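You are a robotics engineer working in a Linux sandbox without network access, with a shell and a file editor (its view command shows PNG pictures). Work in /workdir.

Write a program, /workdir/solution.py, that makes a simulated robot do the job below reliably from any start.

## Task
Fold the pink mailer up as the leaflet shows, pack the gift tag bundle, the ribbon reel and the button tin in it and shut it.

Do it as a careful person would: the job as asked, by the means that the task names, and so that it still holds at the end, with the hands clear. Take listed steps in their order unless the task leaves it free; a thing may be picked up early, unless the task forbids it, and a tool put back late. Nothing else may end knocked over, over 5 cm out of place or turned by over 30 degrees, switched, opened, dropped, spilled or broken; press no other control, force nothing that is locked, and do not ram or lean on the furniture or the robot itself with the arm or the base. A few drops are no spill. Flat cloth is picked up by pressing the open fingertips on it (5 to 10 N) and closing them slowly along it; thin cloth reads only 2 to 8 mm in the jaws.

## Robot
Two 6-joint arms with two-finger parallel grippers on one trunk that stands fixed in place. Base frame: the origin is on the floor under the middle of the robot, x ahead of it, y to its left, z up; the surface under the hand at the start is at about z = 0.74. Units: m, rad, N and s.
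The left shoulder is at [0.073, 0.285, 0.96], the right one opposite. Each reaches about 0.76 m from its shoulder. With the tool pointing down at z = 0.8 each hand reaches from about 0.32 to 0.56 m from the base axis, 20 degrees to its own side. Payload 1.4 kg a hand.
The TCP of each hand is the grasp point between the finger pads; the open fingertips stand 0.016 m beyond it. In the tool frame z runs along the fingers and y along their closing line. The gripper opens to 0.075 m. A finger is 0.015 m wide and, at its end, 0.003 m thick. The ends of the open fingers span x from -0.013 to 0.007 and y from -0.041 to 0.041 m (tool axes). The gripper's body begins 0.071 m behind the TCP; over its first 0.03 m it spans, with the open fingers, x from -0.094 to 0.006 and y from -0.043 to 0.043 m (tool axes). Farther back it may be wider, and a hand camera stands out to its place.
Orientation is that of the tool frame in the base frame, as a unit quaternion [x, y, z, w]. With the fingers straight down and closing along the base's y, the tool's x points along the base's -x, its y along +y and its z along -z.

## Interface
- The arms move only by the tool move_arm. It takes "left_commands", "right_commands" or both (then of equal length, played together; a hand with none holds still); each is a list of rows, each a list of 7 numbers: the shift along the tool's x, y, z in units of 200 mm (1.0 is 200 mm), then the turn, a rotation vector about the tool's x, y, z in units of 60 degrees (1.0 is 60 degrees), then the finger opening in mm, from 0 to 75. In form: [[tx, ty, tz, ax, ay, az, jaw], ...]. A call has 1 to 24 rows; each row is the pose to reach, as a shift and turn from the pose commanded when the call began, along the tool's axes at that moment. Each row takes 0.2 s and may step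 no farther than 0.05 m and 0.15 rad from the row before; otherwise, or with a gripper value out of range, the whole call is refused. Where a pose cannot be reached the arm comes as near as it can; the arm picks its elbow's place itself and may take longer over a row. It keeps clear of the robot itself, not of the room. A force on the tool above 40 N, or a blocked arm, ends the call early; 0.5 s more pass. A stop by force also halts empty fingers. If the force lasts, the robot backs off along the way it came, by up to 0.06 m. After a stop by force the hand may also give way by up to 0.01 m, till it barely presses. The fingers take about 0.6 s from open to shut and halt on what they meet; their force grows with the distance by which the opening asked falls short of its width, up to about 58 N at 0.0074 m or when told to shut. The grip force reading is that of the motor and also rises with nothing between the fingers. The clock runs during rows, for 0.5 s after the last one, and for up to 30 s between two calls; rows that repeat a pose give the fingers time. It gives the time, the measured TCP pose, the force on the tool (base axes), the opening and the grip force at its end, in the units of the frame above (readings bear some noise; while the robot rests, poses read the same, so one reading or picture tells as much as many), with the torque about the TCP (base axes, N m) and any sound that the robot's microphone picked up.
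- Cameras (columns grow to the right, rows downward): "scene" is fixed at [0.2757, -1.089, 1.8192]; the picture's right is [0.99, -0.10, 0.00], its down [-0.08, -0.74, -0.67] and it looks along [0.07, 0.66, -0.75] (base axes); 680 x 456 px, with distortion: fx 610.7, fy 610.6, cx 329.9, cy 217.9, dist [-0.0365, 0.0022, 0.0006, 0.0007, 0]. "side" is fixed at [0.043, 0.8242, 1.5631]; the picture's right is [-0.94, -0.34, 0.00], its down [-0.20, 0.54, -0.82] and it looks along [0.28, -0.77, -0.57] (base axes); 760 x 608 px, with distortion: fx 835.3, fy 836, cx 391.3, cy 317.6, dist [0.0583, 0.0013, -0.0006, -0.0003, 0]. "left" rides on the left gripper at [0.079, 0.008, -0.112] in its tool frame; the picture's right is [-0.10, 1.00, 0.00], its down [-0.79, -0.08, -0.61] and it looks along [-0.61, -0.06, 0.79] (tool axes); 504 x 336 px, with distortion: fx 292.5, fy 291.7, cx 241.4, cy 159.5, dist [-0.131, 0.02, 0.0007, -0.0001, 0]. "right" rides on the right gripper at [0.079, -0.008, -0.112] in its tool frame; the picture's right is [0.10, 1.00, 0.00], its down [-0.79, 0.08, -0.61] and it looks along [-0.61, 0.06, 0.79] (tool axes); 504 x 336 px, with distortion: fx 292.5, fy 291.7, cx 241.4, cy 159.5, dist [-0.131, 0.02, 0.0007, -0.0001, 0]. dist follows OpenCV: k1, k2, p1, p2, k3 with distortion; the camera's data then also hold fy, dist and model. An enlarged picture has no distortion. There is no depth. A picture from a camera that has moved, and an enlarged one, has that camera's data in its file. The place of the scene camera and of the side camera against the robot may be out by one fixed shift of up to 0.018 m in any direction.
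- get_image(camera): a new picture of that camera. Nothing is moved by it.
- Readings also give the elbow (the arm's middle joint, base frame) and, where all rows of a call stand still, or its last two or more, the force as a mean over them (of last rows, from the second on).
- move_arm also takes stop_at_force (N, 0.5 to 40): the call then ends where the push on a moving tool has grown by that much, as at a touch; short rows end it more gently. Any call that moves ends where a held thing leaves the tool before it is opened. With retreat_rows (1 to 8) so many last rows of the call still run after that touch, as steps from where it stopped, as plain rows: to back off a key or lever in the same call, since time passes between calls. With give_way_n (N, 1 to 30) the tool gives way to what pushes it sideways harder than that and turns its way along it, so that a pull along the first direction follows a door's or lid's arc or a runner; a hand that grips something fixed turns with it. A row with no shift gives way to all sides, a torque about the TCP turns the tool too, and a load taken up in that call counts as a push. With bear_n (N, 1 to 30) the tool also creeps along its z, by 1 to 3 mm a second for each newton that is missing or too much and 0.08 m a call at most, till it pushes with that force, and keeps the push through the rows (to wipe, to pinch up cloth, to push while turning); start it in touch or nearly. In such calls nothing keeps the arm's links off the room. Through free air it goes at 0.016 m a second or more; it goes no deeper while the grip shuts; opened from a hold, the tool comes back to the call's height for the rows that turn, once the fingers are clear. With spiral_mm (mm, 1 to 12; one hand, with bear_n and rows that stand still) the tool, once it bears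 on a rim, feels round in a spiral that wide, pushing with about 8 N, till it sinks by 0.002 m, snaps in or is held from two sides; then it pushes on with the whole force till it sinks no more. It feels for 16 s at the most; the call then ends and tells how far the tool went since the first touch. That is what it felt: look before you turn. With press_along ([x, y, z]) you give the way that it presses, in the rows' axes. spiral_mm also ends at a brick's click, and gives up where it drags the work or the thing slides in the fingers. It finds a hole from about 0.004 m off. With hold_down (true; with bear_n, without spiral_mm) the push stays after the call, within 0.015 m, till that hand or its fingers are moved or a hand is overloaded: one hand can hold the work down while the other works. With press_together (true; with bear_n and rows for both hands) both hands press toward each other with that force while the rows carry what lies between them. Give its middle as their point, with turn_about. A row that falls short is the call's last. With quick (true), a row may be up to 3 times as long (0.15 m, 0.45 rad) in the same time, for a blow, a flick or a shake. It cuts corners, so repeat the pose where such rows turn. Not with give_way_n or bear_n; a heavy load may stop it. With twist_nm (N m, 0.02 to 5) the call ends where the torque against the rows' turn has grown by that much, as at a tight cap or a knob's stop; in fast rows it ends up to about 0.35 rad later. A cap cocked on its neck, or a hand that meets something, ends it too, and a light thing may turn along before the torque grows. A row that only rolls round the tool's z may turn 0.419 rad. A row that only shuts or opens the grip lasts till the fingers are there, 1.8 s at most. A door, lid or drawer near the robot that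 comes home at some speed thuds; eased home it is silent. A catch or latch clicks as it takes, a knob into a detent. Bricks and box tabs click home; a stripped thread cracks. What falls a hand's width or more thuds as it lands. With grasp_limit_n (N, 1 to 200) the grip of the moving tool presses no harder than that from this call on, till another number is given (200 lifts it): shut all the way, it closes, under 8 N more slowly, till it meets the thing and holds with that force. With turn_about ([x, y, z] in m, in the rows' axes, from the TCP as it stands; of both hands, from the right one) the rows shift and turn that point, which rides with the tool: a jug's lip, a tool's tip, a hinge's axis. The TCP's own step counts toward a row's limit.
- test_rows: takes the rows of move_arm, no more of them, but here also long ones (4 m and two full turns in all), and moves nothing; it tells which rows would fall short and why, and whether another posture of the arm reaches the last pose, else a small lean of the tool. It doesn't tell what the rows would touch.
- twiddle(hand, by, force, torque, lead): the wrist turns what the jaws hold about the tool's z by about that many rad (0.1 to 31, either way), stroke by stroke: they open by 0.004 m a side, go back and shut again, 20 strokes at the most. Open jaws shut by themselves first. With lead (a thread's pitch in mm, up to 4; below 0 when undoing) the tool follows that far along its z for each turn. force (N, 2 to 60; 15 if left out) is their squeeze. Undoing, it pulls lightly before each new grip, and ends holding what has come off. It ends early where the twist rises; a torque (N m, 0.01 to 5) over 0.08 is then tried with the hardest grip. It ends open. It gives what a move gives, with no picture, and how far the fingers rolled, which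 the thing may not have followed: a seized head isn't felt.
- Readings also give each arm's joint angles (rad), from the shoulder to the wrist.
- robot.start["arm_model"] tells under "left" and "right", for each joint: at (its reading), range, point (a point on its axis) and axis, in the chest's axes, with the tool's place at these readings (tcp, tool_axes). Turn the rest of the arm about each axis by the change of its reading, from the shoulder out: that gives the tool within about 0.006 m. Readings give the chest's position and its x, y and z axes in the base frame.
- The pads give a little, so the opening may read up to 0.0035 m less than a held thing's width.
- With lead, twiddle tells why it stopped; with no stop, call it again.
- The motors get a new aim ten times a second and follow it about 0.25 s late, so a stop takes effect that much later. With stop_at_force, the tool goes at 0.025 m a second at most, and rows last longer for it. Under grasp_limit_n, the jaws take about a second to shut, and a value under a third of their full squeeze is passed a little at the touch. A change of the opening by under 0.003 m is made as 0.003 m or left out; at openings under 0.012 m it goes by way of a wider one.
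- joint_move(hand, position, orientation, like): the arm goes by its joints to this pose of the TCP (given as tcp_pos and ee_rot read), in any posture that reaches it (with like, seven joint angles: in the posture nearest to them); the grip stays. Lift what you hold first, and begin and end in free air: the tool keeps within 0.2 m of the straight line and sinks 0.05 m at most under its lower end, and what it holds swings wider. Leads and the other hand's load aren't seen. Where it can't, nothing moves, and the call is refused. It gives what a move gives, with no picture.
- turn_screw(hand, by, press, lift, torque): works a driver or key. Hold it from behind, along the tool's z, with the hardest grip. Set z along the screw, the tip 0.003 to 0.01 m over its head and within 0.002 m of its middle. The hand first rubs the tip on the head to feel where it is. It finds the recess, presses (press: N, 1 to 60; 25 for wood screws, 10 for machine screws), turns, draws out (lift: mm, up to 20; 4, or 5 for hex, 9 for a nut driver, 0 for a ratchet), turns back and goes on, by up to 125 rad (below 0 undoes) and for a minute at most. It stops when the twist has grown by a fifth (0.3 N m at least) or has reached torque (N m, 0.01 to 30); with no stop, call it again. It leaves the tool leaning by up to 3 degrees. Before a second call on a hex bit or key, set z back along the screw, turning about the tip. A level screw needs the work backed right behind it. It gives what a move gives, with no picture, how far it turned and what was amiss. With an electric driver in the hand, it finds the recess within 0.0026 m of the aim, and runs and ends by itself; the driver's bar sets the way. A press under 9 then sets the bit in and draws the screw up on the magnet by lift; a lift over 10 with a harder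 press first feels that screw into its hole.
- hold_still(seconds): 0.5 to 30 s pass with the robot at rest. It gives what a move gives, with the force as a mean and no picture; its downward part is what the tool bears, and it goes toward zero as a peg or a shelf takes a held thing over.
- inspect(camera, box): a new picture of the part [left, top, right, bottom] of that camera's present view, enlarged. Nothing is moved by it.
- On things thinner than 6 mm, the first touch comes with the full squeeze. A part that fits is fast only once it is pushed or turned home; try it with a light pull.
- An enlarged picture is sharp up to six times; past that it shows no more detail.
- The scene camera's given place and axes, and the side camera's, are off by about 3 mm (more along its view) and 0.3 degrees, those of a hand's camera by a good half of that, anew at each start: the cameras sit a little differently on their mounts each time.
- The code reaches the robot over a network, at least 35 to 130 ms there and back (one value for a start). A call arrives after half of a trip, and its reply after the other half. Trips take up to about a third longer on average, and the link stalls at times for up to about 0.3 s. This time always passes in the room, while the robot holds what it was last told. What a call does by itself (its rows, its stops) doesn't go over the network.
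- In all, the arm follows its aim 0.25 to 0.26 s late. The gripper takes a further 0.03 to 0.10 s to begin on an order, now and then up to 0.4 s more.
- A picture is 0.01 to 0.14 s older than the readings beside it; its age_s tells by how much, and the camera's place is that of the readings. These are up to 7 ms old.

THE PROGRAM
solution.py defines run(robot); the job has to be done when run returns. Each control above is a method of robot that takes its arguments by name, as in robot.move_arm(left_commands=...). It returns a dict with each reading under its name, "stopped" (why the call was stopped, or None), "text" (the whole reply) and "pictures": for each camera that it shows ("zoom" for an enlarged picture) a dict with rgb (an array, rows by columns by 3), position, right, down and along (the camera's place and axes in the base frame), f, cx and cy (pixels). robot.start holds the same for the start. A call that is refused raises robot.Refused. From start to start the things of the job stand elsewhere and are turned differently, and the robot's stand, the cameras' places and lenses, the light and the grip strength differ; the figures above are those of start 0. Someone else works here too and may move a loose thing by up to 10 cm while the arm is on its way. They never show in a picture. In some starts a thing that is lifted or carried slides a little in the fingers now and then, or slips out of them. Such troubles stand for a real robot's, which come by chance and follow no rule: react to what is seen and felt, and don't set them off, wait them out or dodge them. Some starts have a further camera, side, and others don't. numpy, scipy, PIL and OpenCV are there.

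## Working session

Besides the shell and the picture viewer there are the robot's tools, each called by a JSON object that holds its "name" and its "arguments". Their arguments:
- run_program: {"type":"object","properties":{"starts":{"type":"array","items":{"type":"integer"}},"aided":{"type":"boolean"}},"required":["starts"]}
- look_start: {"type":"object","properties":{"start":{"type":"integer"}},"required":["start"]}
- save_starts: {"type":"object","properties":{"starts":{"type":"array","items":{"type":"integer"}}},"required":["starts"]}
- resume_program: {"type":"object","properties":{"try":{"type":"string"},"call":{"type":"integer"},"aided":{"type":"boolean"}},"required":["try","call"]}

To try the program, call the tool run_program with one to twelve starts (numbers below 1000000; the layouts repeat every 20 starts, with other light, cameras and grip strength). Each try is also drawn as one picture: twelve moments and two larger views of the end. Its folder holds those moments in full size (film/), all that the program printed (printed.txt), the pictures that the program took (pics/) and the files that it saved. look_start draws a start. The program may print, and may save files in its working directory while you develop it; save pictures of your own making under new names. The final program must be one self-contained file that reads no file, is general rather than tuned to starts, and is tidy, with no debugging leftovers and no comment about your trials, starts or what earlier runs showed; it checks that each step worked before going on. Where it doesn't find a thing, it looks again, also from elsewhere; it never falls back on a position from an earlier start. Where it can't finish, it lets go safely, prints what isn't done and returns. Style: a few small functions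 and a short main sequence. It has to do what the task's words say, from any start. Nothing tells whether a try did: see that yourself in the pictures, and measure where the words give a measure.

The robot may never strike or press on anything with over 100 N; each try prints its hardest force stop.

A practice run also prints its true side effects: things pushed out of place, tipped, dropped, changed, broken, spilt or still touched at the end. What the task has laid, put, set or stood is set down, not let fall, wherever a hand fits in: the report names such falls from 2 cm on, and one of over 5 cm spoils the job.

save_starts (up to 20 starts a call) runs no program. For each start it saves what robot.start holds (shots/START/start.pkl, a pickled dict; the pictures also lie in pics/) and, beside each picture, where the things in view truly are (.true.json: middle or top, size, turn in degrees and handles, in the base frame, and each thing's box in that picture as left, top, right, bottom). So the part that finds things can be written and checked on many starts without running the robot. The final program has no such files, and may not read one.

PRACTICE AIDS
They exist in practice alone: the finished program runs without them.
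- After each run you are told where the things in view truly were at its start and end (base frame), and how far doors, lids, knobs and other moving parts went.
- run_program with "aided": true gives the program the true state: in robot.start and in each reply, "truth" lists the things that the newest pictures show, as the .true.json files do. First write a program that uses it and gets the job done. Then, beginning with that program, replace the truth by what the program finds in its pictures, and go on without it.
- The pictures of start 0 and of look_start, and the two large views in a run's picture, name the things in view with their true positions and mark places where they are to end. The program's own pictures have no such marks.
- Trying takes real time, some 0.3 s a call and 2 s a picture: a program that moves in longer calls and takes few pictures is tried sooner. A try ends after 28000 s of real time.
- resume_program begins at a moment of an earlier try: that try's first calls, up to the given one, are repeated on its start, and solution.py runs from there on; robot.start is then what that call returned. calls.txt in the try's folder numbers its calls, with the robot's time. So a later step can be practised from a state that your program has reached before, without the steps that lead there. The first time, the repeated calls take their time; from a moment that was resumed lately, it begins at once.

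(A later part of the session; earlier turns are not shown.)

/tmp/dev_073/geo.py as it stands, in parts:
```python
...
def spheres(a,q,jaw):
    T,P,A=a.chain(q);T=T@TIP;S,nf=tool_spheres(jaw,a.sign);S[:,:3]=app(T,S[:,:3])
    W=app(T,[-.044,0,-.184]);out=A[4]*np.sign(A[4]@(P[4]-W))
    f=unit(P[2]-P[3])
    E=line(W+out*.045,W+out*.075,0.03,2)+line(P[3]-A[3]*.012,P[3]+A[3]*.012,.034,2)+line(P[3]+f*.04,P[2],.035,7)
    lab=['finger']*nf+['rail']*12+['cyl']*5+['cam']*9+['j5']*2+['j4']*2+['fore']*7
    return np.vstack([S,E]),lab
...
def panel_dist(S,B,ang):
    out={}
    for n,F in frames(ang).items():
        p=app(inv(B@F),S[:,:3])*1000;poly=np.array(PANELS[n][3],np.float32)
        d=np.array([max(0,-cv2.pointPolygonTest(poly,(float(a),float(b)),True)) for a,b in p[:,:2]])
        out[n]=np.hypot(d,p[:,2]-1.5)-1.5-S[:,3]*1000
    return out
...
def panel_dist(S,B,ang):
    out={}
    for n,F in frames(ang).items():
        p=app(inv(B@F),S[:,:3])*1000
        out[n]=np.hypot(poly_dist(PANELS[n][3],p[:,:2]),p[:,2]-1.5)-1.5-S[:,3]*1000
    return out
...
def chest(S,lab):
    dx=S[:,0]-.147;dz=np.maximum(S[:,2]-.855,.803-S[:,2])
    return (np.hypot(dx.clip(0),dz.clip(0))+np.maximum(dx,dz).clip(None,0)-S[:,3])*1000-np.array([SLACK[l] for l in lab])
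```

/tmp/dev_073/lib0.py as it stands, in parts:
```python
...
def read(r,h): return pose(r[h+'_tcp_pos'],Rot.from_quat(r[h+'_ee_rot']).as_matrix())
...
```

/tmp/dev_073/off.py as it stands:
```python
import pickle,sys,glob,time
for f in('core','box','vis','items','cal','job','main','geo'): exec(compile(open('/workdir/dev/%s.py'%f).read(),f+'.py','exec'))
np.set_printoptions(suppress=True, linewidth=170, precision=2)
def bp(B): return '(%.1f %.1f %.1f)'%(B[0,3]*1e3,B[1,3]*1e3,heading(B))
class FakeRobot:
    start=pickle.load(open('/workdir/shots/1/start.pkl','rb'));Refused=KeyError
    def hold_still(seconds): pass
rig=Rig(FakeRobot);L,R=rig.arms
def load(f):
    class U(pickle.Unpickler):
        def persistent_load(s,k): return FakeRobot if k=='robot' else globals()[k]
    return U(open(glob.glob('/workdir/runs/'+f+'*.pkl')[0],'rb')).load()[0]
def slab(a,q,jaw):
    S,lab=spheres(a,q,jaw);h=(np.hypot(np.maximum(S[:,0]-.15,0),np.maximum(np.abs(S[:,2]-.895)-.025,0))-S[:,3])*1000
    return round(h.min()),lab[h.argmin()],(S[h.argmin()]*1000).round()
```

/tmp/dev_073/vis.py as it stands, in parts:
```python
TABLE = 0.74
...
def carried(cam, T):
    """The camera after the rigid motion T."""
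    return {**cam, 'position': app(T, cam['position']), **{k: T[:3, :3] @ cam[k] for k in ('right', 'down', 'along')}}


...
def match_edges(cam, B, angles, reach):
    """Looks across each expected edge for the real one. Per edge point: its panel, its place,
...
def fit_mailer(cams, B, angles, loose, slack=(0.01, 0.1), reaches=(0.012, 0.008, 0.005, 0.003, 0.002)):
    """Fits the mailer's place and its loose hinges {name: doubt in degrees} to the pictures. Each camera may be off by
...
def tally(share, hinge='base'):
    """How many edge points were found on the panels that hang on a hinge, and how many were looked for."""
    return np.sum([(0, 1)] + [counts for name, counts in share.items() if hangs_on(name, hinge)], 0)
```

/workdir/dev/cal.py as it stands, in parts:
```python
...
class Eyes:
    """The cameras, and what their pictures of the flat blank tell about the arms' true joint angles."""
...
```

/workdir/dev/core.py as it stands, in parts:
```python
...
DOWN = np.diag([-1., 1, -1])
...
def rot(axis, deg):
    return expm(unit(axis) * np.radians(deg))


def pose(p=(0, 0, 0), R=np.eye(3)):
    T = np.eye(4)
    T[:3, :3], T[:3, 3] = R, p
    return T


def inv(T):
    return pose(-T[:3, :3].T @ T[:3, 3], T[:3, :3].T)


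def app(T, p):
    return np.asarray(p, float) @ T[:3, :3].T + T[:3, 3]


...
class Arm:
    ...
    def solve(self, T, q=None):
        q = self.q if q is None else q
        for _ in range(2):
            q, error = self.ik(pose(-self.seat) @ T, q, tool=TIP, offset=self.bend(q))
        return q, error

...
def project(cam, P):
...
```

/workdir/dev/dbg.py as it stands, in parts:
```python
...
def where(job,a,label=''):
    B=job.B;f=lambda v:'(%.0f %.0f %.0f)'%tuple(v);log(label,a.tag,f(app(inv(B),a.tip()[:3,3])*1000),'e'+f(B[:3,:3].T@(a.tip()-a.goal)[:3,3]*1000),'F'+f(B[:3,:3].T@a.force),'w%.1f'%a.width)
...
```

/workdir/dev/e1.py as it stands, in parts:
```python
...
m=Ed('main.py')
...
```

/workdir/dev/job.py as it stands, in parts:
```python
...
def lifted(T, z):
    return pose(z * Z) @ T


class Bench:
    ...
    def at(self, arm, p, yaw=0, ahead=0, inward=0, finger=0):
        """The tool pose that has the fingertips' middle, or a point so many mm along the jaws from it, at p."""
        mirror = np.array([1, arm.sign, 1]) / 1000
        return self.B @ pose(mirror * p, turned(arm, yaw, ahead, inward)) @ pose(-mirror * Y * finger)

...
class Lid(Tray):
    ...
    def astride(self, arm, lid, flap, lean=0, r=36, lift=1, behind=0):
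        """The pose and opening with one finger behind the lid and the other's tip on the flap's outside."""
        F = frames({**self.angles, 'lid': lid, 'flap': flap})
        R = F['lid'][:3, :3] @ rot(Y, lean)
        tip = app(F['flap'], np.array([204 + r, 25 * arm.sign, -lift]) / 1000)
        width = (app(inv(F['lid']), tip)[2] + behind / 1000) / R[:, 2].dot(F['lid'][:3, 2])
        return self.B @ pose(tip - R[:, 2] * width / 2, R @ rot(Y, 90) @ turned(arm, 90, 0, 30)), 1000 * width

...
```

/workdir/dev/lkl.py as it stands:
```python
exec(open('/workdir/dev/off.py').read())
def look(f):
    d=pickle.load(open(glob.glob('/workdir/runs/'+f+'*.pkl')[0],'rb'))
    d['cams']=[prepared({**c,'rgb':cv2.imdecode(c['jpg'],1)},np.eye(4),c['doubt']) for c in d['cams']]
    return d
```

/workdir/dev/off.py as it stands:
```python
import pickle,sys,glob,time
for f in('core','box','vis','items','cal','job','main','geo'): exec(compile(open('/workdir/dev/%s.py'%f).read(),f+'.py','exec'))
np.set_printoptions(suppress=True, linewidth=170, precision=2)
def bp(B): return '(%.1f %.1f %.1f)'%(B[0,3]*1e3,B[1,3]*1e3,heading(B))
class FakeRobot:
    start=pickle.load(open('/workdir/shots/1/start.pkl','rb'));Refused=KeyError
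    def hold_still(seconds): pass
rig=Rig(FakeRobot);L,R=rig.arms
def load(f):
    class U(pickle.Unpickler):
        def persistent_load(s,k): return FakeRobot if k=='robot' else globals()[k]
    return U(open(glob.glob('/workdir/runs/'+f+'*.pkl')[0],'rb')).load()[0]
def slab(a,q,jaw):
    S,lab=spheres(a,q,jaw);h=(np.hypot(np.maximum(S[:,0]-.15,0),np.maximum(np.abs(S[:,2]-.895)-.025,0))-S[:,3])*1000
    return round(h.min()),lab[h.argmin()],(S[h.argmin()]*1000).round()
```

```bash
cd /workdir/runs; grep -n "" 078_start99/log.txt | sed -n '/shut the lid/,$p' | cut -c1-200; echo; grep -n "" 078_start80/log.txt | sed -n '/shut the lid/,$p' | cut -c1-200
```

```text
166: 580 CK ck6_580 shut the lid t=705
167: 584 pinched fold_flap/start_flap R (59 -40 178) e(2 0 2) F(-8 -3 1) w2.0
168: 594 CK ck6_594 lower_lid t=734
169: 595 ~lower_lid:1320 R (-12 -31 94) e(0 -6 -1) F(0 -2 6) w30.2
170: 597 snap lower_lid lid=33 flap=145 (-19.7 -5.8 0.6)
171: 609 look lower_lid/look (421.9 -6.7 1.0) moved(-19.8 -3.4 0.9) err(-0.1 2.4 0.3) lid=54/33 flap=120/145
172: 610 ~lower_lid:1325 R (-6 -21 72) e(37 4 22) F(1 -2 13) w56.3
173: 612 snap lower_lid lid=34 flap=116 (-9.9 0.8 -1.3)
174: 613 STOP close/lower_lid stopped in row 6 (right hand): the arm was blocked (hand on 
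175: 636 look shut/look (409.1 -7.2 -1.1) moved(-12.8 -0.3 -2.1) err(0.1 -0.2 0.2) lid=64/14 flap=99/78
176: 637 ~press_lid:1332 R (-35 2 109) e(-3 2 -1) F(-0 1 3) w0.0
177: 638 ~press_lid:1333 R (-41 -5 46) e(-9 -5 -10) F(-0 -1 4) w0.0
178: 639 ~press_lid:1334 R (-42 -11 40) e(-10 -11 -16) F(-2 0 5) w0.0
179: 640 ~press_lid:1335 R (-29 1 133) e(3 1 3) F(0 -0 -4) w0.0
180: 645 look close/look (425.8 -9.0 2.8) moved(16.7 -1.5 3.9) err(-1.1 1.2 0.1) lid=16/13 flap=83/84
181: 647 CK ck6_647 lower_lid t=780
182: 648 ~lower_lid:1320 R (-11 -27 96) e(1 -2 1) F(0 -2 8) w29.6
183: 650 snap lower_lid lid=48 flap=132 (6.0 -2.4 -1.1)
184: 662 look lower_lid/look (432.9 -7.1 3.4) moved(7.2 1.5 0.7) err(1.1 3.9 1.8) lid=48/48 flap=121/132
185: 663 ~lower_lid:1325 R (-36 -28 51) e(7 -3 2) F(-1 -1 10) w58.3
186: 665 snap lower_lid lid=91 flap=88 (-5.2 -3.6 -2.8)
187: 666 ~lower_lid:1326 R (-40 -28 49) e(3 -3 0) F(-3 -3 13) w58.3
188: 668 snap lower_lid lid=91 flap=88 (-5.2 -3.6 -2.8)
189: 669 ~lower_lid:1327 R (-56 -71 127) e(1 -1 1) F(-1 1 -5) w58.3
190: 671 snap lower_lid lid=91 flap=88 (-5.2 -3.6 -2.8)
191: 684 look close/look (427.9 -11.3 1.0) moved(-5.2 -3.9 -2.4) err(-0.0 -0.2 0.3) lid=110/91 flap=92/88
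192: 687 snap end lid=91 flap=88 wL=97 wR=nan base=0 (0.0 0.2 -0.3)
193: 687 CK ck7_687 end t=805
194: 689 done t=805 real=1718 tR=87 tL=88 oR=90 oL=90 iR=92 feL=89 iL=91 wL=97 lid=91 front=89 back=91 base=0

168: 501 CK ck6_501 shut the lid t=682
169: 505 pinched fold_flap/start_flap R (59 -39 174) e(2 1 -2) F(3 1 -0) w2.0
170: 515 CK ck6_515 lower_lid t=711
171: 516 ~lower_lid:1320 R (-10 -29 95) e(3 -4 0) F(1 -1 7) w31.4
172: 518 snap lower_lid lid=36 flap=143 (-11.8 -2.4 0.2)
173: 530 look lower_lid/look (429.8 -3.4 0.5) moved(-12.0 -2.3 0.4) err(-0.2 0.1 0.2) lid=37/36 flap=118/143 tL=90/81
174: 531 ~lower_lid:1327 R (-54 -69 150) e(-3 -2 -5) F(3 4 -3) w31.4
175: 533 snap lower_lid lid=13 flap=142 (-39.4 -45.0 0.8)
176: 546 look close/look (394.7 -49.2 2.1) moved(-35.5 -45.5 1.6) err(-0.5 0.5 -0.2) lid=18/17 flap=83/84 tL=90/81 iL=90/98
177: 548 CK ck6_548 lower_lid t=733
178: 549 ~lower_lid:1320 R (-12 -28 96) e(1 -3 2) F(1 -2 7) w30.7
179: 551 snap lower_lid lid=44 flap=135 (-0.5 -1.5 0.2)
180: 555 look lower_lid/look (393.8 -50.6 2.3) err(-0.5 0.2 -0.0) lid=45/44 flap=127/135 tL=90/81 iL=90/98
181: 556 ~lower_lid:1325 R (-36 -26 57) e(7 -1 9) F(-4 -3 16) w58.0
182: 558 snap lower_lid lid=83 flap=96 (-4.6 -1.0 0.0)
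183: 559 ~lower_lid:1326 R (-38 -28 56) e(6 -3 7) F(-3 -2 20) w58.2
184: 561 snap lower_lid lid=83 flap=95 (-4.6 -1.0 0.0)
185: 562 ~lower_lid:1327 R (-58 -69 127) e(-1 1 2) F(-0 2 -4) w58.1
186: 564 snap lower_lid lid=48 flap=84 (-10.7 -5.8 -3.0)
187: 569 look close/look (383.1 -57.3 -1.3) moved(-10.9 -6.4 -3.5) err(-0.1 -0.6 -0.6) lid=47/48 flap=84/84 tL=90/81 iL=90/98
188: 571 CK ck6_571 lower_lid t=755
189: 572 ~lower_lid:1320 R (-16 -26 92) e(0 -1 0) F(1 -1 4) w31.4
190: 574 snap lower_lid lid=61 flap=83 (26.9 8.3 3.6)
191: 586 look lower_lid/look (410.4 -49.6 2.3) moved(27.1 8.3 3.5) err(0.2 -0.0 -0.0) lid=61/61 flap=84/83 tL=90/81
192: 587 ~lower_lid:1325 R (-37 -29 55) e(6 -4 6) F(-3 -1 15) w57.6
193: 589 snap lower_lid lid=85 flap=56 (10.0 3.7 2.0)
194: 590 ~lower_lid:1326 R (-39 -29 53) e(4 -4 3) F(-4 -2 22) w57.8
195: 592 snap lower_lid lid=86 flap=44 (10.0 3.7 2.0)
196: 593 ~lower_lid:1327 R (-56 -68 129) e(1 2 3) F(-2 1 -4) w57.8
197: 595 snap lower_lid lid=51 flap=66 (5.8 -0.2 1.0)
198: 600 look close/look (416.5 -49.2 3.1) moved(6.1 0.1 0.9) err(0.3 0.3 -0.2) lid=51/51 flap=67/66 tL=90/81 iL=90/98
199: 602 CK ck6_602 lower_lid t=780
200: 603 ~lower_lid:1320 R (-20 -26 88) e(-3 -1 -3) F(-1 -0 4) w30.8
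201: 605 snap lower_lid lid=52 flap=84 (35.2 8.9 9.2)
202: 617 look lower_lid/look (450.7 -37.7 12.4) moved(34.8 9.7 9.2) err(-0.3 0.8 0.1) lid=53/52 flap=84/84 tL=90/81 iL=90/98
203: 618 ~lower_lid:1325 R (-59 -30 33) e(-15 -5 -16) F(-0 1 3) w58.3
204: 620 snap lower_lid lid=49 flap=83 (33.9 3.3 10.9)
205: 621 ~lower_lid:1326 R (-59 -31 33) e(-16 -6 -16) F(-0 1 1) w58.3
206: 623 snap lower_lid lid=49 flap=83 (33.9 3.3 10.9)
207: 624 ~lower_lid:1327 R (-56 -69 128) e(1 1 2) F(-1 1 -4) w58.3
208: 626 snap lower_lid lid=45 flap=83 (35.1 4.0 10.9)
209: 639 look close/look (484.3 -26.6 23.2) moved(35.2 3.6 10.8) err(0.1 -0.4 -0.1) lid=45/45 flap=84/83 tL=90/81 iL=90/98
210: 642 snap end lid=45 flap=83 wL=98 wR=95 base=0 (-0.1 0.4 0.1)
211: 644 FAILED the lid does not stay shut @ shut/shut t=806 real=1726 tL=81 wL=98 oL=90 feL=89 iL=98 feR=89 tR=89 wR=95 oR=90 iR=90 flap=83 lid=45 base=0
```

```bash
cd /workdir/runs; grep -h "covered" 078_start*/log.txt | cut -c1-110 | head -40; grep -B3 -A3 "take that pose" 078_start99/log.txt | cut -c1-330 | head -20
```

```text
 369 covered 2596 tag(5 -1 11) reel(268 -261 8) tin(348 -397 8)
 398 covered 4840 tag(6 -2 11) reel(-6 41 11) tin(350 -398 8)
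 425 covered 6704 tag(5 -1 11) reel(-6 42 11) tin(-5 -49 11)
 379 covered 2640 tag(-8 -3 11) reel(169 -306 8) tin(289 -190 8)
 407 covered 4216 tag(-7 -4 11) reel(-6 38 19) tin(289 -189 8)
 433 covered 6120 tag(-7 -4 11) reel(-6 38 19) tin(-3 -51 11)
 442 covered 2468 tag(-9 -1 11) reel(313 -476 8) tin(410 -263 8)
 471 covered 4760 tag(-9 -1 11) reel(-5 44 11) tin(409 -269 8)
 499 covered 6692 tag(-9 -1 11) reel(-5 44 11) tin(-3 -48 11)
 474 covered 2648 tag(1 -0 11) reel(184 -270 8) tin(266 -211 8)
 501 covered 4780 tag(1 -0 11) reel(-7 45 11) tin(266 -209 8)
 528 covered 6592 tag(2 1 11) reel(-6 45 11) tin(-4 -41 11)
 355 covered 1876 tag(-4 -1 11) reel(179 -279 8) tin(267 -213 8)
 383 covered 3800 tag(-4 -1 11) reel(-6 45 11) tin(264 -216 8)
 410 covered 5732 tag(-4 -2 11) reel(-5 45 11) tin(-5 -46 11)
 433 covered 2532 tag(3 -0 11) reel(326 -296 8) tin(189 -309 8)
 461 covered 3748 tag(5 5 21) reel(-6 39 11) tin(191 -308 8)
 502 covered 5568 tag(6 5 21) reel(-6 39 11) tin(-3 -53 11)
 432 covered 2648 tag(-4 -1 11) reel(122 -324 8) tin(280 -198 8)
 460 covered 4764 tag(-3 -1 11) reel(-4 47 11) tin(281 -196 8)
 488 covered 6576 tag(-3 -1 11) reel(-4 47 11) tin(-2 -44 11)
 110 ~flip_front:1007 R (-77 -43 2) e(-2 2 3) F(2 -1 27) w71.6
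 111 ~flip_front:1008 R (-79 -43 2) e(-5 2 2) F(1 -0 26) w61.2
 112 ~flip_front:1010 R (-67 -43 12) e(-1 2 -5) F(-5 -2 18) w40.0
 113 HEARD flip_front/jaws right hand out of reach, approached as far as the arm can row 1 (row 1: the arm can't take that pose from this posture; short by 0.0 m and
 129 look fold_walls/look (382.1 9.4 -2.5) err(0.1 0.2 -0.1) front=12/?
 130 ~raise_base:1030 L (87 42 30) e(-3 2 -5) F(1 -1 2) w0.0
 131 ~raise_base:1031 L (94 37 7) e(4 -3 2) F(1 -0 3) w0.0
```

```bash
cd /workdir/dev; cat > /tmp/t1.py <<'E'
exec(open('/workdir/dev/off.py').read())
j=load('078_start80/ck6_515');L,R=j.rig.arms
for x,psi in((.42,0),(.44,0),(.44,15),(.48,0),(.40,0)):
  j.B=pose([x,0,TABLE],rot(Z,psi));print('x',x,'psi',psi)
  q=R.q
  for a,lean in((10,-7),(30,-7),(45,-7),(52,-7),(58,-7),(64,-7)):
    T,w=j.astride(R,a,130,lean);q,e=R.solve(T,q);S,lab=spheres(R,q,w);m=np.degrees(np.minimum(q-R.range[:,0],R.range[:,1]-q))
    pd=panel_dist(S,j.B,{**j.angles,'lid':a,'flap':130})
    print(a,'w%.1f'%w,'err %.1f %.1f'%(e[0]*1e3,np.degrees(e[1])),'J',m.round(),'slab %.0f'%chest(S,lab).min(),{k:round(v.min()) for k,v in pd.items() if v.min()<15},(app(inv(j.B),T[:3,3])*1000).round())
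E
python3 /tmp/t1.py
```

```text
x 0.42 psi 0
10 w30.9 err 0.0 0.0 J [140.  93.  76.  61.  70.  59.] slab 235 {'lid': -4, 'flap': -4} [ 27. -25. 132.]
30 w30.9 err 0.0 0.0 J [132. 102.  48.  81.  84.  58.] slab 171 {'lid': -4, 'flap': -4} [  2. -25. 118.]
45 w30.9 err 0.0 0.0 J [126.  99.  33.  51.  81.  53.] slab 110 {'lid': -4, 'flap': -3} [-13. -25. 103.]
52 w30.9 err 0.0 0.0 J [124.  93.  28.  35.  76.  50.] slab 73 {'lid': -4, 'flap': -3} [-18. -25.  95.]
58 w30.9 err 0.0 0.0 J [122.  85.  26.  21.  72.  47.] slab 41 {'lid': -4, 'flap': -3} [-22. -25.  87.]
64 w30.9 err 0.0 1.1 J [120.  77.  26.   9.  69.  43.] slab 13 {'front': 9, 'lid': -4, 'flap': -3} [-25. -25.  79.]
x 0.44 psi 0
10 w30.9 err 0.0 0.0 J [141.  89.  81.  59.  69.  58.] slab 254 {'lid': -4, 'flap': -4} [ 27. -25. 132.]
30 w30.9 err 0.0 0.0 J [134.  99.  52.  82.  82.  56.] slab 190 {'lid': -4, 'flap': -4} [  2. -25. 118.]
45 w30.9 err 0.0 0.0 J [129.  97.  37.  52.  83.  52.] slab 119 {'lid': -4, 'flap': -4} [-13. -25. 103.]
52 w30.9 err 0.0 0.0 J [127.  91.  32.  37.  79.  49.] slab 81 {'lid': -4, 'flap': -3} [-18. -25.  95.]
58 w30.9 err 0.0 0.0 J [125.  84.  29.  22.  75.  45.] slab 49 {'lid': -4, 'flap': -3} [-22. -25.  87.]
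64 w30.9 err 0.0 0.2 J [123.  76.  28.   9.  72.  42.] slab 19 {'front': 8, 'lid': -4, 'flap': -3} [-25. -25.  79.]
x 0.44 psi 15
10 w30.9 err 0.0 0.0 J [143.  84.  84.  49.  62.  41.] slab 252 {'lid': -4, 'flap': -3} [ 27. -25. 132.]
30 w30.9 err 0.0 0.0 J [140.  98.  54.  86.  68.  41.] slab 190 {'lid': -4, 'flap': -3} [  2. -25. 118.]
45 w30.9 err 0.0 0.0 J [137.  97.  36.  53.  74.  39.] slab 132 {'lid': -4, 'flap': -3} [-13. -25. 103.]
52 w30.9 err 0.0 0.0 J [136.  92.  30.  36.  76.  37.] slab 94 {'lid': -4, 'flap': -3} [-18. -25.  95.]
58 w30.9 err 0.0 0.0 J [135.  85.  26.  20.  78.  36.] slab 61 {'lid': -4, 'flap': -3} [-22. -25.  87.]
64 w30.9 err 0.1 1.9 J [134.  78.  25.   9.  79.  34.] slab 39 {'front': 9, 'lid': -4, 'flap': -3} [-25. -25.  79.]
x 0.48 psi 0
10 w30.9 err 0.0 0.0 J [144.  81.  80.  54.  68.  55.] slab 274 {'lid': -4, 'flap': -3} [ 27. -25. 132.]
30 w30.9 err 0.0 0.0 J [138.  94.  61.  85.  80.  53.] slab 222 {'lid': -4, 'flap': -3} [  2. -25. 118.]
45 w30.9 err 0.0 0.0 J [134.  92.  44.  55.  87.  49.] slab 141 {'lid': -4, 'flap': -3} [-13. -25. 103.]
52 w30.9 err 0.0 0.0 J [132.  88.  39.  40.  83.  46.] slab 104 {'lid': -4, 'flap': -3} [-18. -25.  95.]
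58 w30.9 err 0.0 0.0 J [130.  82.  36.  26.  80.  43.] slab 73 {'lid': -4, 'flap': -3} [-22. -25.  87.]
64 w30.9 err 0.0 0.0 J [129.  75.  35.  13.  77.  40.] slab 46 {'front': 8, 'lid': -4, 'flap': -3} [-25. -25.  79.]
x 0.4 psi 0
10 w30.9 err 0.0 0.0 J [138.  96.  71.  63.  71.  60.] slab 216 {'lid': -4, 'flap': -4} [ 27. -25. 132.]
30 w30.9 err 0.0 0.0 J [130. 101.  44.  80.  85.  59.] slab 153 {'lid': -4, 'flap': -4} [  2. -25. 118.]
45 w30.9 err 0.0 0.0 J [124. 101.  30.  50.  79.  55.] slab 98 {'lid': -4, 'flap': -3} [-13. -25. 103.]
52 w30.9 err 0.0 0.0 J [121.  94.  25.  34.  73.  52.] slab 65 {'lid': -4, 'flap': -3} [-18. -25.  95.]
58 w30.9 err 0.0 0.0 J [119.  86.  23.  19.  69.  48.] slab 35 {'lid': -4, 'flap': -4} [-22. -25.  87.]
64 w30.9 err 0.1 1.8 J [117.  79.  23.   9.  65.  45.] slab 10 {'front': 9, 'lid': -4, 'flap': -3} [-25. -25.  79.]
```

```bash
cd /workdir/dev; cat > /tmp/t2.py <<'E'
exec(open('/workdir/dev/lkl.py').read())
import os
part=int(sys.argv[1]);k=0
for f in sorted(glob.glob('/workdir/runs/078_*/look*.pkl')):
    who=pickle.load(open(f,'rb'))['who']
    if not who.startswith(('close','shut','lower_lid')): continue
    k+=1
    if k%2!=part: continue
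    d=look(f[14:-4]);B0,ang,before,loose=d['prior'];at=d['at']
    held=who.startswith('lower')
    out=[]
    hyp=[(50,130),(35,135)] if held else [(91,88),(75,90),(50,83),(32,84),(14,84)]
    for lid,flap in hyp:
        lo={**loose,'lid':10,'flap':5}
        place,now,_,_,share=fit_mailer(d['cams'],B0,{**ang,'lid':lid,'flap':flap},lo,reaches=Eyes.FAR[1:])
        c=tally(share);l=tally(share,'lid');e=inv(d['gauge']@d['Bt'])@place
        out.append((np.dot(c,[1.4,-.4]),'%d>%.0f/%.0f s%.0f %.2f/%.2f e%.0f'%(lid,now['lid'],now['flap'],np.dot(c,[1.4,-.4]),c[0]/c[1],l[0]/l[1],1000*np.linalg.norm(e[:2,3]))))
    out.sort(reverse=True)
    print(f[23:-4],who[:5],'TRUE %.0f/%.0f'%(at.get('lid',-1),at.get('flap',-1)),' | '.join(o[1] for o in out[:3]),flush=True)
E
python3 /tmp/t2.py 0 > /tmp/a.txt & python3 /tmp/t2.py 1 > /tmp/b.txt; wait; cat /tmp/a.txt /tmp/b.txt | sort
```

```text
80/look0530 lower TRUE 36/143 50>37/136 s308 0.51/0.53 e0 | 35>28/151 s139 0.38/0.23 e1
80/look0546 close TRUE 17/84 50>53/83 s-269 0.09/0.10 e52 | 32>31/84 s-286 0.11/0.19 e59 | 75>77/91 s-326 0.06/0.10 e59
80/look0555 lower TRUE 44/135 50>45/127 s477 0.64/0.66 e1 | 35>45/136 s455 0.62/0.64 e0
80/look0569 close TRUE 48/84 50>47/84 s546 0.72/0.81 e1 | 75>47/84 s543 0.72/0.81 e1 | 91>90/85 s379 0.56/0.67 e0
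80/look0586 lower TRUE 61/83 35>50/135 s-61 0.24/0.22 e11 | 50>53/122 s-90 0.21/0.22 e14
80/look0600 close TRUE 51/66 50>51/68 s518 0.69/0.82 e0 | 75>53/71 s455 0.63/0.70 e1 | 91>95/88 s288 0.50/0.61 e1
80/look0617 lower TRUE 52/84 35>43/131 s-253 0.11/0.17 e25 | 50>52/127 s-275 0.09/0.13 e27
80/look0639 close TRUE 45/83 91>87/88 s-205 0.13/0.07 e22 | 14>15/80 s-228 0.15/0.16 e24 | 32>35/82 s-234 0.13/0.14 e27
83/look0546 lower TRUE 33/144 50>49/134 s-169 0.16/0.14 e15 | 35>31/133 s-207 0.14/0.11 e15
83/look0562 close TRUE 15/85 32>27/83 s-282 0.11/0.26 e54 | 50>46/84 s-300 0.09/0.13 e49 | 75>76/87 s-309 0.08/0.13 e52
83/look0579 lower TRUE 45/135 35>43/133 s236 0.46/0.46 e2 | 50>43/133 s218 0.44/0.46 e3
83/look0593 close TRUE 48/85 50>47/86 s369 0.56/0.58 e1 | 91>93/83 s306 0.48/0.68 e1 | 75>50/86 s296 0.51/0.45 e1
85/look0604 lower TRUE 34/146 50>46/129 s-171 0.17/0.14 e12 | 35>32/140 s-266 0.11/0.06 e15
85/look0620 close TRUE 16/87 50>44/84 s-249 0.08/0.16 e41 | 32>29/84 s-305 0.09/0.17 e56 | 75>76/90 s-336 0.06/0.08 e47
85/look0637 lower TRUE 44/137 35>45/134 s172 0.41/0.34 e2 | 50>46/129 s172 0.41/0.35 e2
85/look0651 close TRUE 47/86 50>49/86 s266 0.49/0.45 e1 | 75>64/92 s184 0.43/0.27 e2 | 91>90/88 s180 0.42/0.44 e1
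89/look0625 lower TRUE 35/143 35>37/137 s389 0.56/0.46 e1 | 50>38/132 s305 0.51/0.34 e1
89/look0641 close TRUE 16/85 32>33/84 s-306 0.09/0.20 e55 | 50>52/85 s-312 0.05/0.08 e58 | 75>68/91 s-316 0.05/0.07 e61
89/look0650 lower TRUE 45/134 50>43/133 s407 0.58/0.54 e1 | 35>34/139 s194 0.42/0.15 e1
89/look0664 close TRUE 48/85 50>48/86 s499 0.64/0.67 e1 | 91>93/82 s370 0.52/0.64 e1 | 75>58/88 s346 0.55/0.47 e1
89/look0681 lower TRUE 64/85 50>52/126 s-148 0.18/0.18 e17 | 35>34/134 s-200 0.16/0.15 e14
89/look0695 close TRUE 52/69 50>52/83 s441 0.60/0.59 e1 | 91>93/83 s332 0.50/0.76 e1 | 75>82/82 s324 0.51/0.39 e1
89/look0712 lower TRUE 51/87 50>53/129 s-123 0.21/0.16 e23 | 35>43/127 s-153 0.19/0.20 e23
89/look0734 close TRUE 46/85 50>49/81 s-180 0.16/0.10 e22 | 32>30/83 s-202 0.16/0.17 e30 | 91>88/88 s-253 0.13/0.07 e26
93/look0515 lower TRUE 36/143 50>36/132 s375 0.56/0.56 e1 | 35>37/139 s309 0.50/0.40 e1
93/look0531 close TRUE 16/85 32>31/84 s-239 0.12/0.23 e57 | 50>52/83 s-309 0.05/0.08 e53 | 75>78/86 s-316 0.05/0.08 e56
93/look0548 lower TRUE 48/131 50>49/132 s397 0.59/0.63 e1 | 35>45/132 s370 0.55/0.48 e1
93/look0562 close TRUE 48/85 50>47/86 s450 0.61/0.66 e1 | 75>47/86 s447 0.60/0.65 e1 | 91>89/84 s283 0.48/0.53 e1
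93/look0579 lower TRUE 63/85 35>51/135 s-59 0.24/0.13 e11 | 50>55/124 s-64 0.24/0.25 e16
93/look0593 close TRUE 51/68 50>52/68 s439 0.61/0.64 e0 | 91>91/83 s263 0.47/0.52 e0 | 75>85/84 s254 0.46/0.41 e1
93/look0610 lower TRUE 52/85 35>46/122 s-59 0.25/0.28 e23 | 50>50/129 s-229 0.11/0.15 e32
93/look0632 close TRUE 46/84 32>37/82 s-134 0.20/0.17 e30 | 91>88/88 s-153 0.18/0.15 e28 | 75>76/92 s-161 0.17/0.12 e22
94/look0623 lower TRUE 34/144 50>38/130 s43 0.32/0.26 e2 | 35>38/137 s20 0.30/0.27 e3
94/look0639 close TRUE 15/86 32>29/83 s-301 0.07/0.13 e63 | 50>52/83 s-331 0.03/0.04 e58 | 75>76/90 s-335 0.03/0.01 e64
94/look0656 lower TRUE 44/136 35>45/132 s161 0.41/0.47 e3 | 50>45/132 s161 0.41/0.47 e3
94/look0678 close TRUE 47/86 75>48/87 s170 0.41/0.42 e1 | 50>48/85 s151 0.39/0.41 e1 | 91>92/88 s118 0.37/0.57 e0
99/look0609 lower TRUE 33/145 50>53/130 s-181 0.16/0.15 e23 | 35>36/139 s-278 0.11/0.07 e22
99/look0636 shut/ TRUE 14/78 32>15/77 s414 0.53/0.56 e0 | 14>15/77 s405 0.52/0.55 e0 | 75>66/98 s195 0.44/0.22 e0
99/look0645 close TRUE 13/84 14>16/83 s386 0.51/0.56 e2 | 75>91/90 s114 0.37/0.19 e2 | 91>91/88 s97 0.36/0.20 e3
99/look0662 lower TRUE 48/132 50>48/127 s110 0.37/0.32 e3 | 35>38/136 s2 0.29/0.14 e5
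99/look0684 close TRUE 91/88 91>86/89 s209 0.44/0.54 e0 | 75>85/90 s206 0.44/0.53 e0 | 32>33/84 s74 0.34/0.16 e1
```

```bash
cd /workdir/dev; cat > /tmp/t3.py <<'E'
exec(open('/workdir/dev/lkl.py').read())
d=look('078_start99/look0684');B0,ang,before,loose=d['prior']
lo={**loose,'lid':10,'flap':5}
place,now,sh,_,share=fit_mailer(d['cams'],B0,{**ang,'lid':91,'flap':88},lo,reaches=Eyes.FAR[1:])
print(share,{k:round(v) for k,v in now.items()})
ims=[]
for c,s in zip(d['cams'],sh):
    c=carried(c,s);m=match_edges(c,place,now,.002);im=c['rgb'].copy();k=420/im.shape[0];im=cv2.resize(im,None,fx=k,fy=k)
    if m:
        for p,f in zip(project(c,m[1]),m[4]): cv2.circle(im,tuple(np.int32(p*k)),1,(0,255,0) if f else (0,0,255),-1)
    ims.append(im)
rows=[np.hstack(ims[:2]),np.hstack(ims[2:])];W=max(r.shape[1] for r in rows)
cv2.imwrite('/tmp/a.png',np.vstack([np.pad(r,((0,0),(0,W-r.shape[1]),(0,0))) for r in rows])[...,::-1])
E
python3 /tmp/t3.py
```

```text
{'back': (np.int64(2), np.int64(70)), 'wingR': (np.int64(0), np.int64(1)), 'outerR': (np.int64(54), np.int64(108)), 'wingL': (np.int64(1), np.int64(7)), 'back earL': (np.int64(1), np.int64(51)), 'topR': (np.int64(15), np.int64(52)), 'innerL': (np.int64(1), np.int64(3)), 'front earL': (np.int64(14), np.int64(38)), 'topL': (np.int64(19), np.int64(21)), 'back earR': (np.int64(0), np.int64(23)), 'front': (np.int64(8), np.int64(72)), 'flap': (np.int64(25), np.int64(67)), 'outerL': (np.int64(109), np.int64(139)), 'innerR': (np.int64(0), np.int64(1)), 'base': (np.int64(44), np.int64(99)), 'front earR': (np.int64(11), np.int64(19)), 'lid': (np.int64(125), np.int64(206))} {'base': 0, 'front': 86, 'back': 91, 'lid': 86, 'flap': 89, 'front earL': 90, 'back earL': 90, 'outerL': 90, 'topL': 90, 'innerL': 90, 'wingL': 97, 'front earR': 90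, 'back earR': 90, 'outerR': 90, 'topR': 90, 'innerR': 90, 'wingR': 98}
```

View /tmp/a.png

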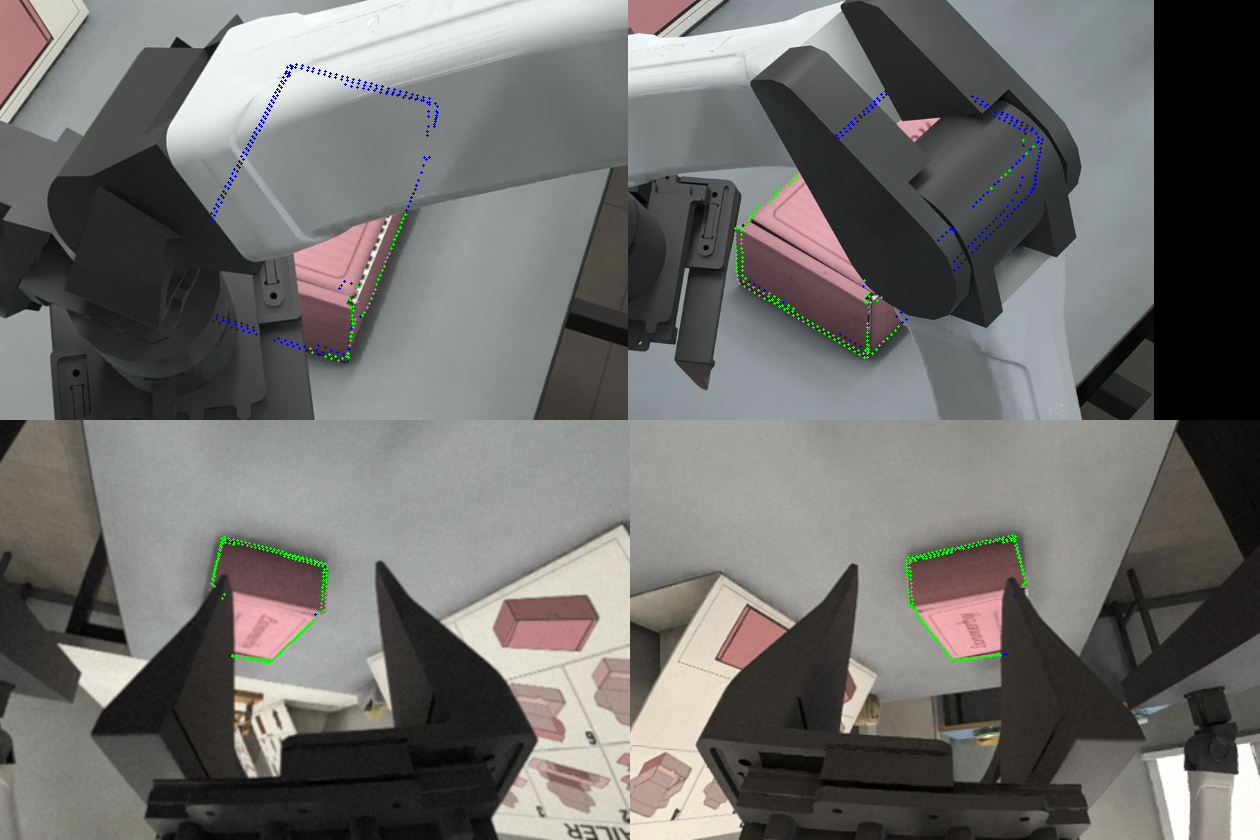

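```bash
cd /workdir/dev; cat > /tmp/t4.py <<'E'
exec(open('/workdir/dev/off.py').read())
ims=[]
for s in (83,94,99):
  row=[]
  for f in sorted(glob.glob('/workdir/runs/078_start%d/cover*.pkl'%s)):
    d=pickle.load(open(f,'rb'));im=cv2.imdecode(d['cam']['jpg'],1).copy()
    for p in project(d['cam'],app(d['B'],np.array([[u,v,19] for u in(-49,49) for v in(-84,-75,75,84)])/1000)): cv2.circle(im,tuple(np.int32(p)),2,(0,255,0),-1)
    row.append(im[:260])
  ims.append(np.hstack(row))
cv2.imwrite('/tmp/a.png',np.vstack(ims)[...,::-1])
E
python3 /tmp/t4.py
```

```text
(no output)
```

View /tmp/a.png

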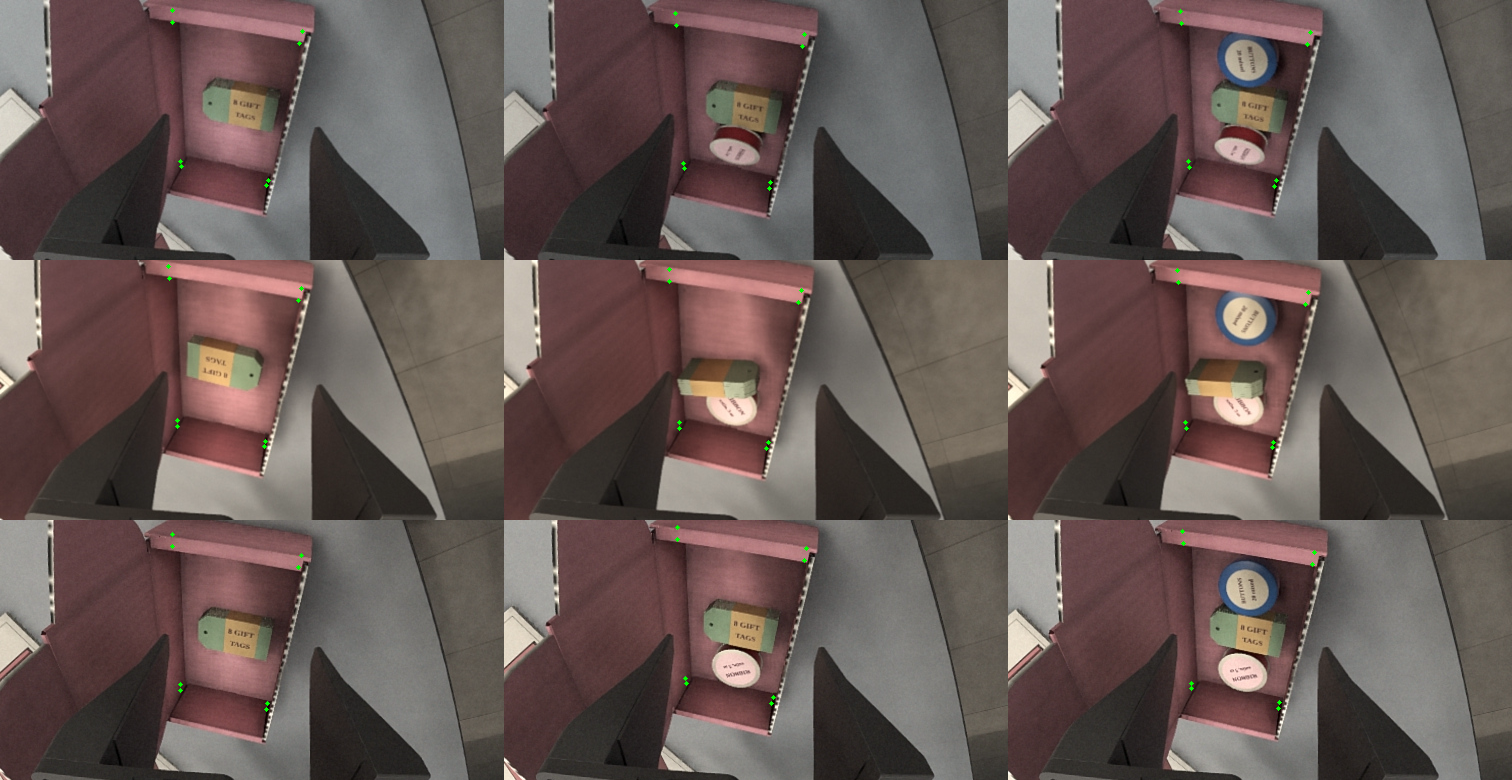

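```bash
cd /workdir/runs; grep -H "left the tool" 07[3-8]_start*/log.txt | cut -c1-140 | awk '{print $4}' | sort | uniq -c; grep -H "left the tool" 07[3-8]_start*/log.txt | grep put_in | cut -c1-150; grep -H HEARD 07[3-8]_start*/log.txt | grep -v "click\|out of reach" | cut -c1-150 | head; sed -n '/pack the things/,$p' 078_start82/log.txt | cut -c1-170 | head -40
```

```text
      1 fold/fold_side
      1 fold_side/lock_tab
      5 fold_side/roll
      1 fold_side/seat_tab
     51 lock_tab/roll
      1 lower_lid/swing
      1 shut/lower_lid
073_start21/log.txt: 377 HEARD fold_side/lock_tab stops so far 1, the hardest at 40 N
073_start21/log.txt: 378 HEARD fold_sides/back_off stops so far 1, the hardest at 40 N
073_start21/log.txt: 379 HEARD fold_sides/back_off stops so far 1, the hardest at 40 N
073_start21/log.txt: 380 HEARD fold_sides/back_off stops so far 1, the hardest at 40 N
073_start21/log.txt: 381 HEARD fold_sides/back_off stops so far 1, the hardest at 40 N
073_start21/log.txt: 382 HEARD fold_sides/back_off stops so far 1, the hardest at 40 N
073_start21/log.txt: 383 HEARD fold_sides/back_off stops so far 1, the hardest at 40 N
073_start21/log.txt: 384 HEARD fold_sides/stand_by stops so far 1, the hardest at 40 N
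073_start21/log.txt: 409 HEARD hold/pinch stops so far 1, the hardest at 40 N
073_start21/log.txt: 410 HEARD hold/pinch stops so far 1, the hardest at 40 N
 355 CK ck4_355 pack the things t=480
 362 look hold/look (413.1 -0.9 -40.7) err(-0.5 -0.5 -0.1) back=89/89 tL=90/81
 369 look pack/look (412.3 -2.6 -40.9) err(-1.3 0.6 0.6) tL=90/81 iL=90/98
 374 thing find tag 0.92 (384.0 330.0 81.0) (393.0 335.0 82) z8
 374 thing find reel 0.69 False (446.0 -316.0 79) z8
 374 thing find tin 0.88 (327.0 -350.0 0.0) (340.0 -343.0 172) z8
 379 thing find reel 0.56 False (446.0 -316.0 79) z8
 384 thing find reel 0.44 False (446.0 -316.0 79) z8
 389 thing find reel 0.45 False (446.0 -316.0 79) z8
 394 thing find reel 0.82 (429.0 -325.0 0.0) (446.0 -316.0 79) z8
 396 thing sight tag 0.86 (385.0 331.0 81.0) (393.0 335.0 82) z8
 404 ~put_in:1477 L (-9 -2 79) e(1 -2 -1) F(-2 -0 -1) w36.0
 405 ~put_in:1479 L (-8 0 80) e(2 0 0) F(8 1 -2) w36.0
 406 ~put_in:1480 L (-1 0 9) e(2 0 3) F(-4 -1 4) w36.0
 407 ~put_in:1481 L (-1 -0 9) e(2 -0 2) F(-4 -0 3) w36.0
 408 ~put_in:1481 L (-1 -1 9) e(2 -1 2) F(-3 -1 4) w36.0
 409 HEARD put_in/jaws left hand out of reach, approached as far as the arm can row 1 (row 1: the arm can't take that pose from this posture; short by 0.0 m and
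 425 look pack/look (412.8 -2.0 -40.9) err(-1.2 1.4 0.6) tL=90/81 iL=90/98
 430 thing find tag 0.69 False (423.0 1.0 -40) z11
 430 thing find reel 0.69 False (446.0 -316.0 79) z8
 430 thing find tin 0.88 (327.0 -350.0 0.0) (340.0 -343.0 172) z8
 435 thing find tag 0.58 False (423.0 1.0 -40) z11
 435 thing find reel 0.44 False (446.0 -316.0 79) z8
 440 thing find tag 0.68 False (423.0 1.0 -40) z11
 440 thing find reel 0.44 False (446.0 -316.0 79) z8
 445 thing find tag 0.71 False (423.0 1.0 -40) z11
 445 thing find reel 0.45 False (446.0 -316.0 79) z8
 450 thing find tag 0.59 False (423.0 1.0 -40) z11
 450 thing find reel 0.82 (428.0 -325.0 0.0) (446.0 -316.0 79) z8
 455 thing find tag 0.71 (410.0 -3.0 -42.0) (423.0 1.0 -40) z11
 459 look hold/look (412.5 -3.9 -40.9) err(-0.2 -0.2 0.6) front=89/90 back=89/? tL=90/81 iL=90/98
 462 pinched hold/hold R (-51 -38 29) e(1 4 3) F(1 2 2) w2.3
 470 look hold/look (408.8 1.3 0.8) err(-0.1 1.2 0.3) back=89/89 tL=90/81 iL=90/98
 477 look hold/look (409.0 0.3 0.9) err(0.2 0.1 0.4) front=89/? back=89/? tL=90/81 iL=90/98
 480 pinched stow/hold L (-49 40 28) e(3 -2 2) F(-2 1 1) w2.6
 488 look hold/look (410.5 0.7 40.3) err(-0.5 -0.1 0.9) back=89/90 tL=90/81 iL=90/98
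 495 look stow/look (411.5 1.0 40.4) err(0.4 -0.5 -0.1) tL=90/81 iL=90/98
 497 thing sight tag 0.63 (415.0 7.0 36.0) (423.0 6.0 41) z22
 501 HEARD put_aside/shove the right forearm leant on something, up to 8 N 
 502 HEARD put_aside/shove the right forearm leant on something, up to 11 N 
```

```bash
cd /workdir/dev; grep -h "thing find" ../runs/078_start87/log.txt | head -3; cat > /tmp/t5.py <<'E'
exec(open('/workdir/dev/off.py').read())
for p in((.649,.013),(.62,.05),(.58,.1),(.68,0.0),(.6,-.02)):
  a=L;out=np.degrees(np.arctan2(p[1]-.285,p[0]-.073))
  print(p,'r %.3f'%np.hypot(p[0]-.06,p[1]-.3),'out %.0f'%out)
  for lean in(38,42,46):
    s=''
    for dy in(-45,-30,-15,0,15,30,45):
      G=pose([*p,TABLE],rot(Z,out+dy))@pose([0,0,.004],rot(-Y,lean)@DOWN)
      q,(off,ask)=a.solve(lifted(G,.03),a.rest);m=np.r_[q-a.range[:,0],a.range[:,1]-q]
      S,lab=spheres(a,q,70);h=np.where(np.array(lab)!='finger',S[:,2]-S[:,3]-.74-.03,9)
      s+=' %d:%s'%(dy,'(e%.2f m%.2f h%.0f)'%(q[2],m.min(),h.min()*1e3) if off<.001 and ask<.03 else '-')
    print('  ',lean,s)
E
python3 /tmp/t5.py
```

```text
  26 thing find tag 0.79 False (649.0 13.0 -175) z8
  26 thing find reel 0.80 False (337.0 -422.0 146) z8
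  26 thing find tin 0.92 (472.0 -520.0 0.0) (465.0 -520.0 70) z8
(0.649, 0.013) r 0.655 out -25
   38  -45:- -30:- -15:(e0.24 m0.20 h48) 0:(e0.43 m0.39 h49) 15:(e0.24 m0.20 h47) 30:- 45:-
   42  -45:- -30:(e0.30 m0.26 h38) -15:(e0.71 m0.67 h38) 0:(e0.78 m0.74 h38) 15:(e0.69 m0.66 h38) 30:(e0.24 m0.20 h37) 45:-
   46  -45:- -30:(e0.70 m0.67 h27) -15:(e0.91 m0.88 h26) 0:(e0.97 m0.90 h26) 15:(e0.90 m0.87 h26) 30:(e0.67 m0.63 h27) 45:-
(0.62, 0.05) r 0.613 out -23
   38  -45:(e0.56 m0.53 h49) -30:(e0.89 m0.86 h48) -15:(e1.03 m0.98 h48) 0:(e1.07 m0.99 h48) 15:(e1.02 m0.97 h48) 30:(e0.87 m0.84 h48) 45:(e0.49 m0.45 h49)
   42  -45:(e0.77 m0.74 h38) -30:(e1.05 m0.97 h37) -15:(e1.18 m1.03 h37) 0:(e1.21 m1.05 h37) 15:(e1.17 m1.03 h37) 30:(e1.03 m0.96 h37) 45:(e0.72 m0.69 h38)
   46  -45:(e0.91 m0.88 h26) -30:(e1.17 m1.01 h26) -15:(e1.30 m1.07 h26) 0:(e1.34 m1.08 h26) 15:(e1.29 m1.07 h26) 30:(e1.15 m1.01 h26) 45:(e0.87 m0.84 h26)
(0.58, 0.1) r 0.557 out -20
   38  -45:(e1.23 m1.04 h48) -30:(e1.39 m1.16 h48) -15:(e1.48 m1.20 h47) 0:(e1.50 m1.21 h47) 15:(e1.47 m1.20 h47) 30:(e1.37 m1.16 h47) 45:(e1.20 m1.02 h48)
   42  -45:(e1.32 m0.98 h37) -30:(e1.49 m1.15 h37) -15:(e1.58 m1.23 h36) 0:(e1.61 m1.25 h36) 15:(e1.57 m1.23 h36) 30:(e1.47 m1.13 h36) 45:(e1.29 m0.97 h37)
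   46  -45:(e1.40 m0.93 h26) -30:(e1.58 m1.11 h25) -15:(e1.67 m1.26 h25) 0:(e1.70 m1.27 h25) 15:(e1.66 m1.25 h25) 30:(e1.56 m1.08 h25) 45:(e1.37 m0.91 h25)
(0.68, 0.0) r 0.689 out -25
   38  -45:- -30:- -15:- 0:- 15:- 30:- 45:-
   42  -45:- -30:- -15:- 0:- 15:- 30:- 45:-
   46  -45:- -30:- -15:(e0.24 m0.20 h24) 0:(e0.34 m0.31 h27) 15:(e0.24 m0.20 h23) 30:- 45:-
(0.6, -0.02) r 0.628 out -30
   38  -45:(e0.24 m0.20 h46) -30:(e0.69 m0.65 h49) -15:(e0.87 m0.84 h48) 0:(e0.92 m0.88 h48) 15:(e0.86 m0.83 h48) 30:(e0.67 m0.63 h48) 45:-
   42  -45:(e0.48 m0.44 h38) -30:(e0.89 m0.86 h38) -15:(e1.05 m0.96 h37) 0:(e1.09 m0.98 h37) 15:(e1.04 m0.96 h37) 30:(e0.87 m0.84 h37) 45:(e0.39 m0.35 h38)
   46  -45:(e0.72 m0.68 h27) -30:(e1.04 m0.95 h26) -15:(e1.18 m1.01 h26) 0:(e1.22 m1.03 h26) 15:(e1.18 m1.01 h26) 30:(e1.02 m0.94 h26) 45:(e0.67 m0.64 h26)
```

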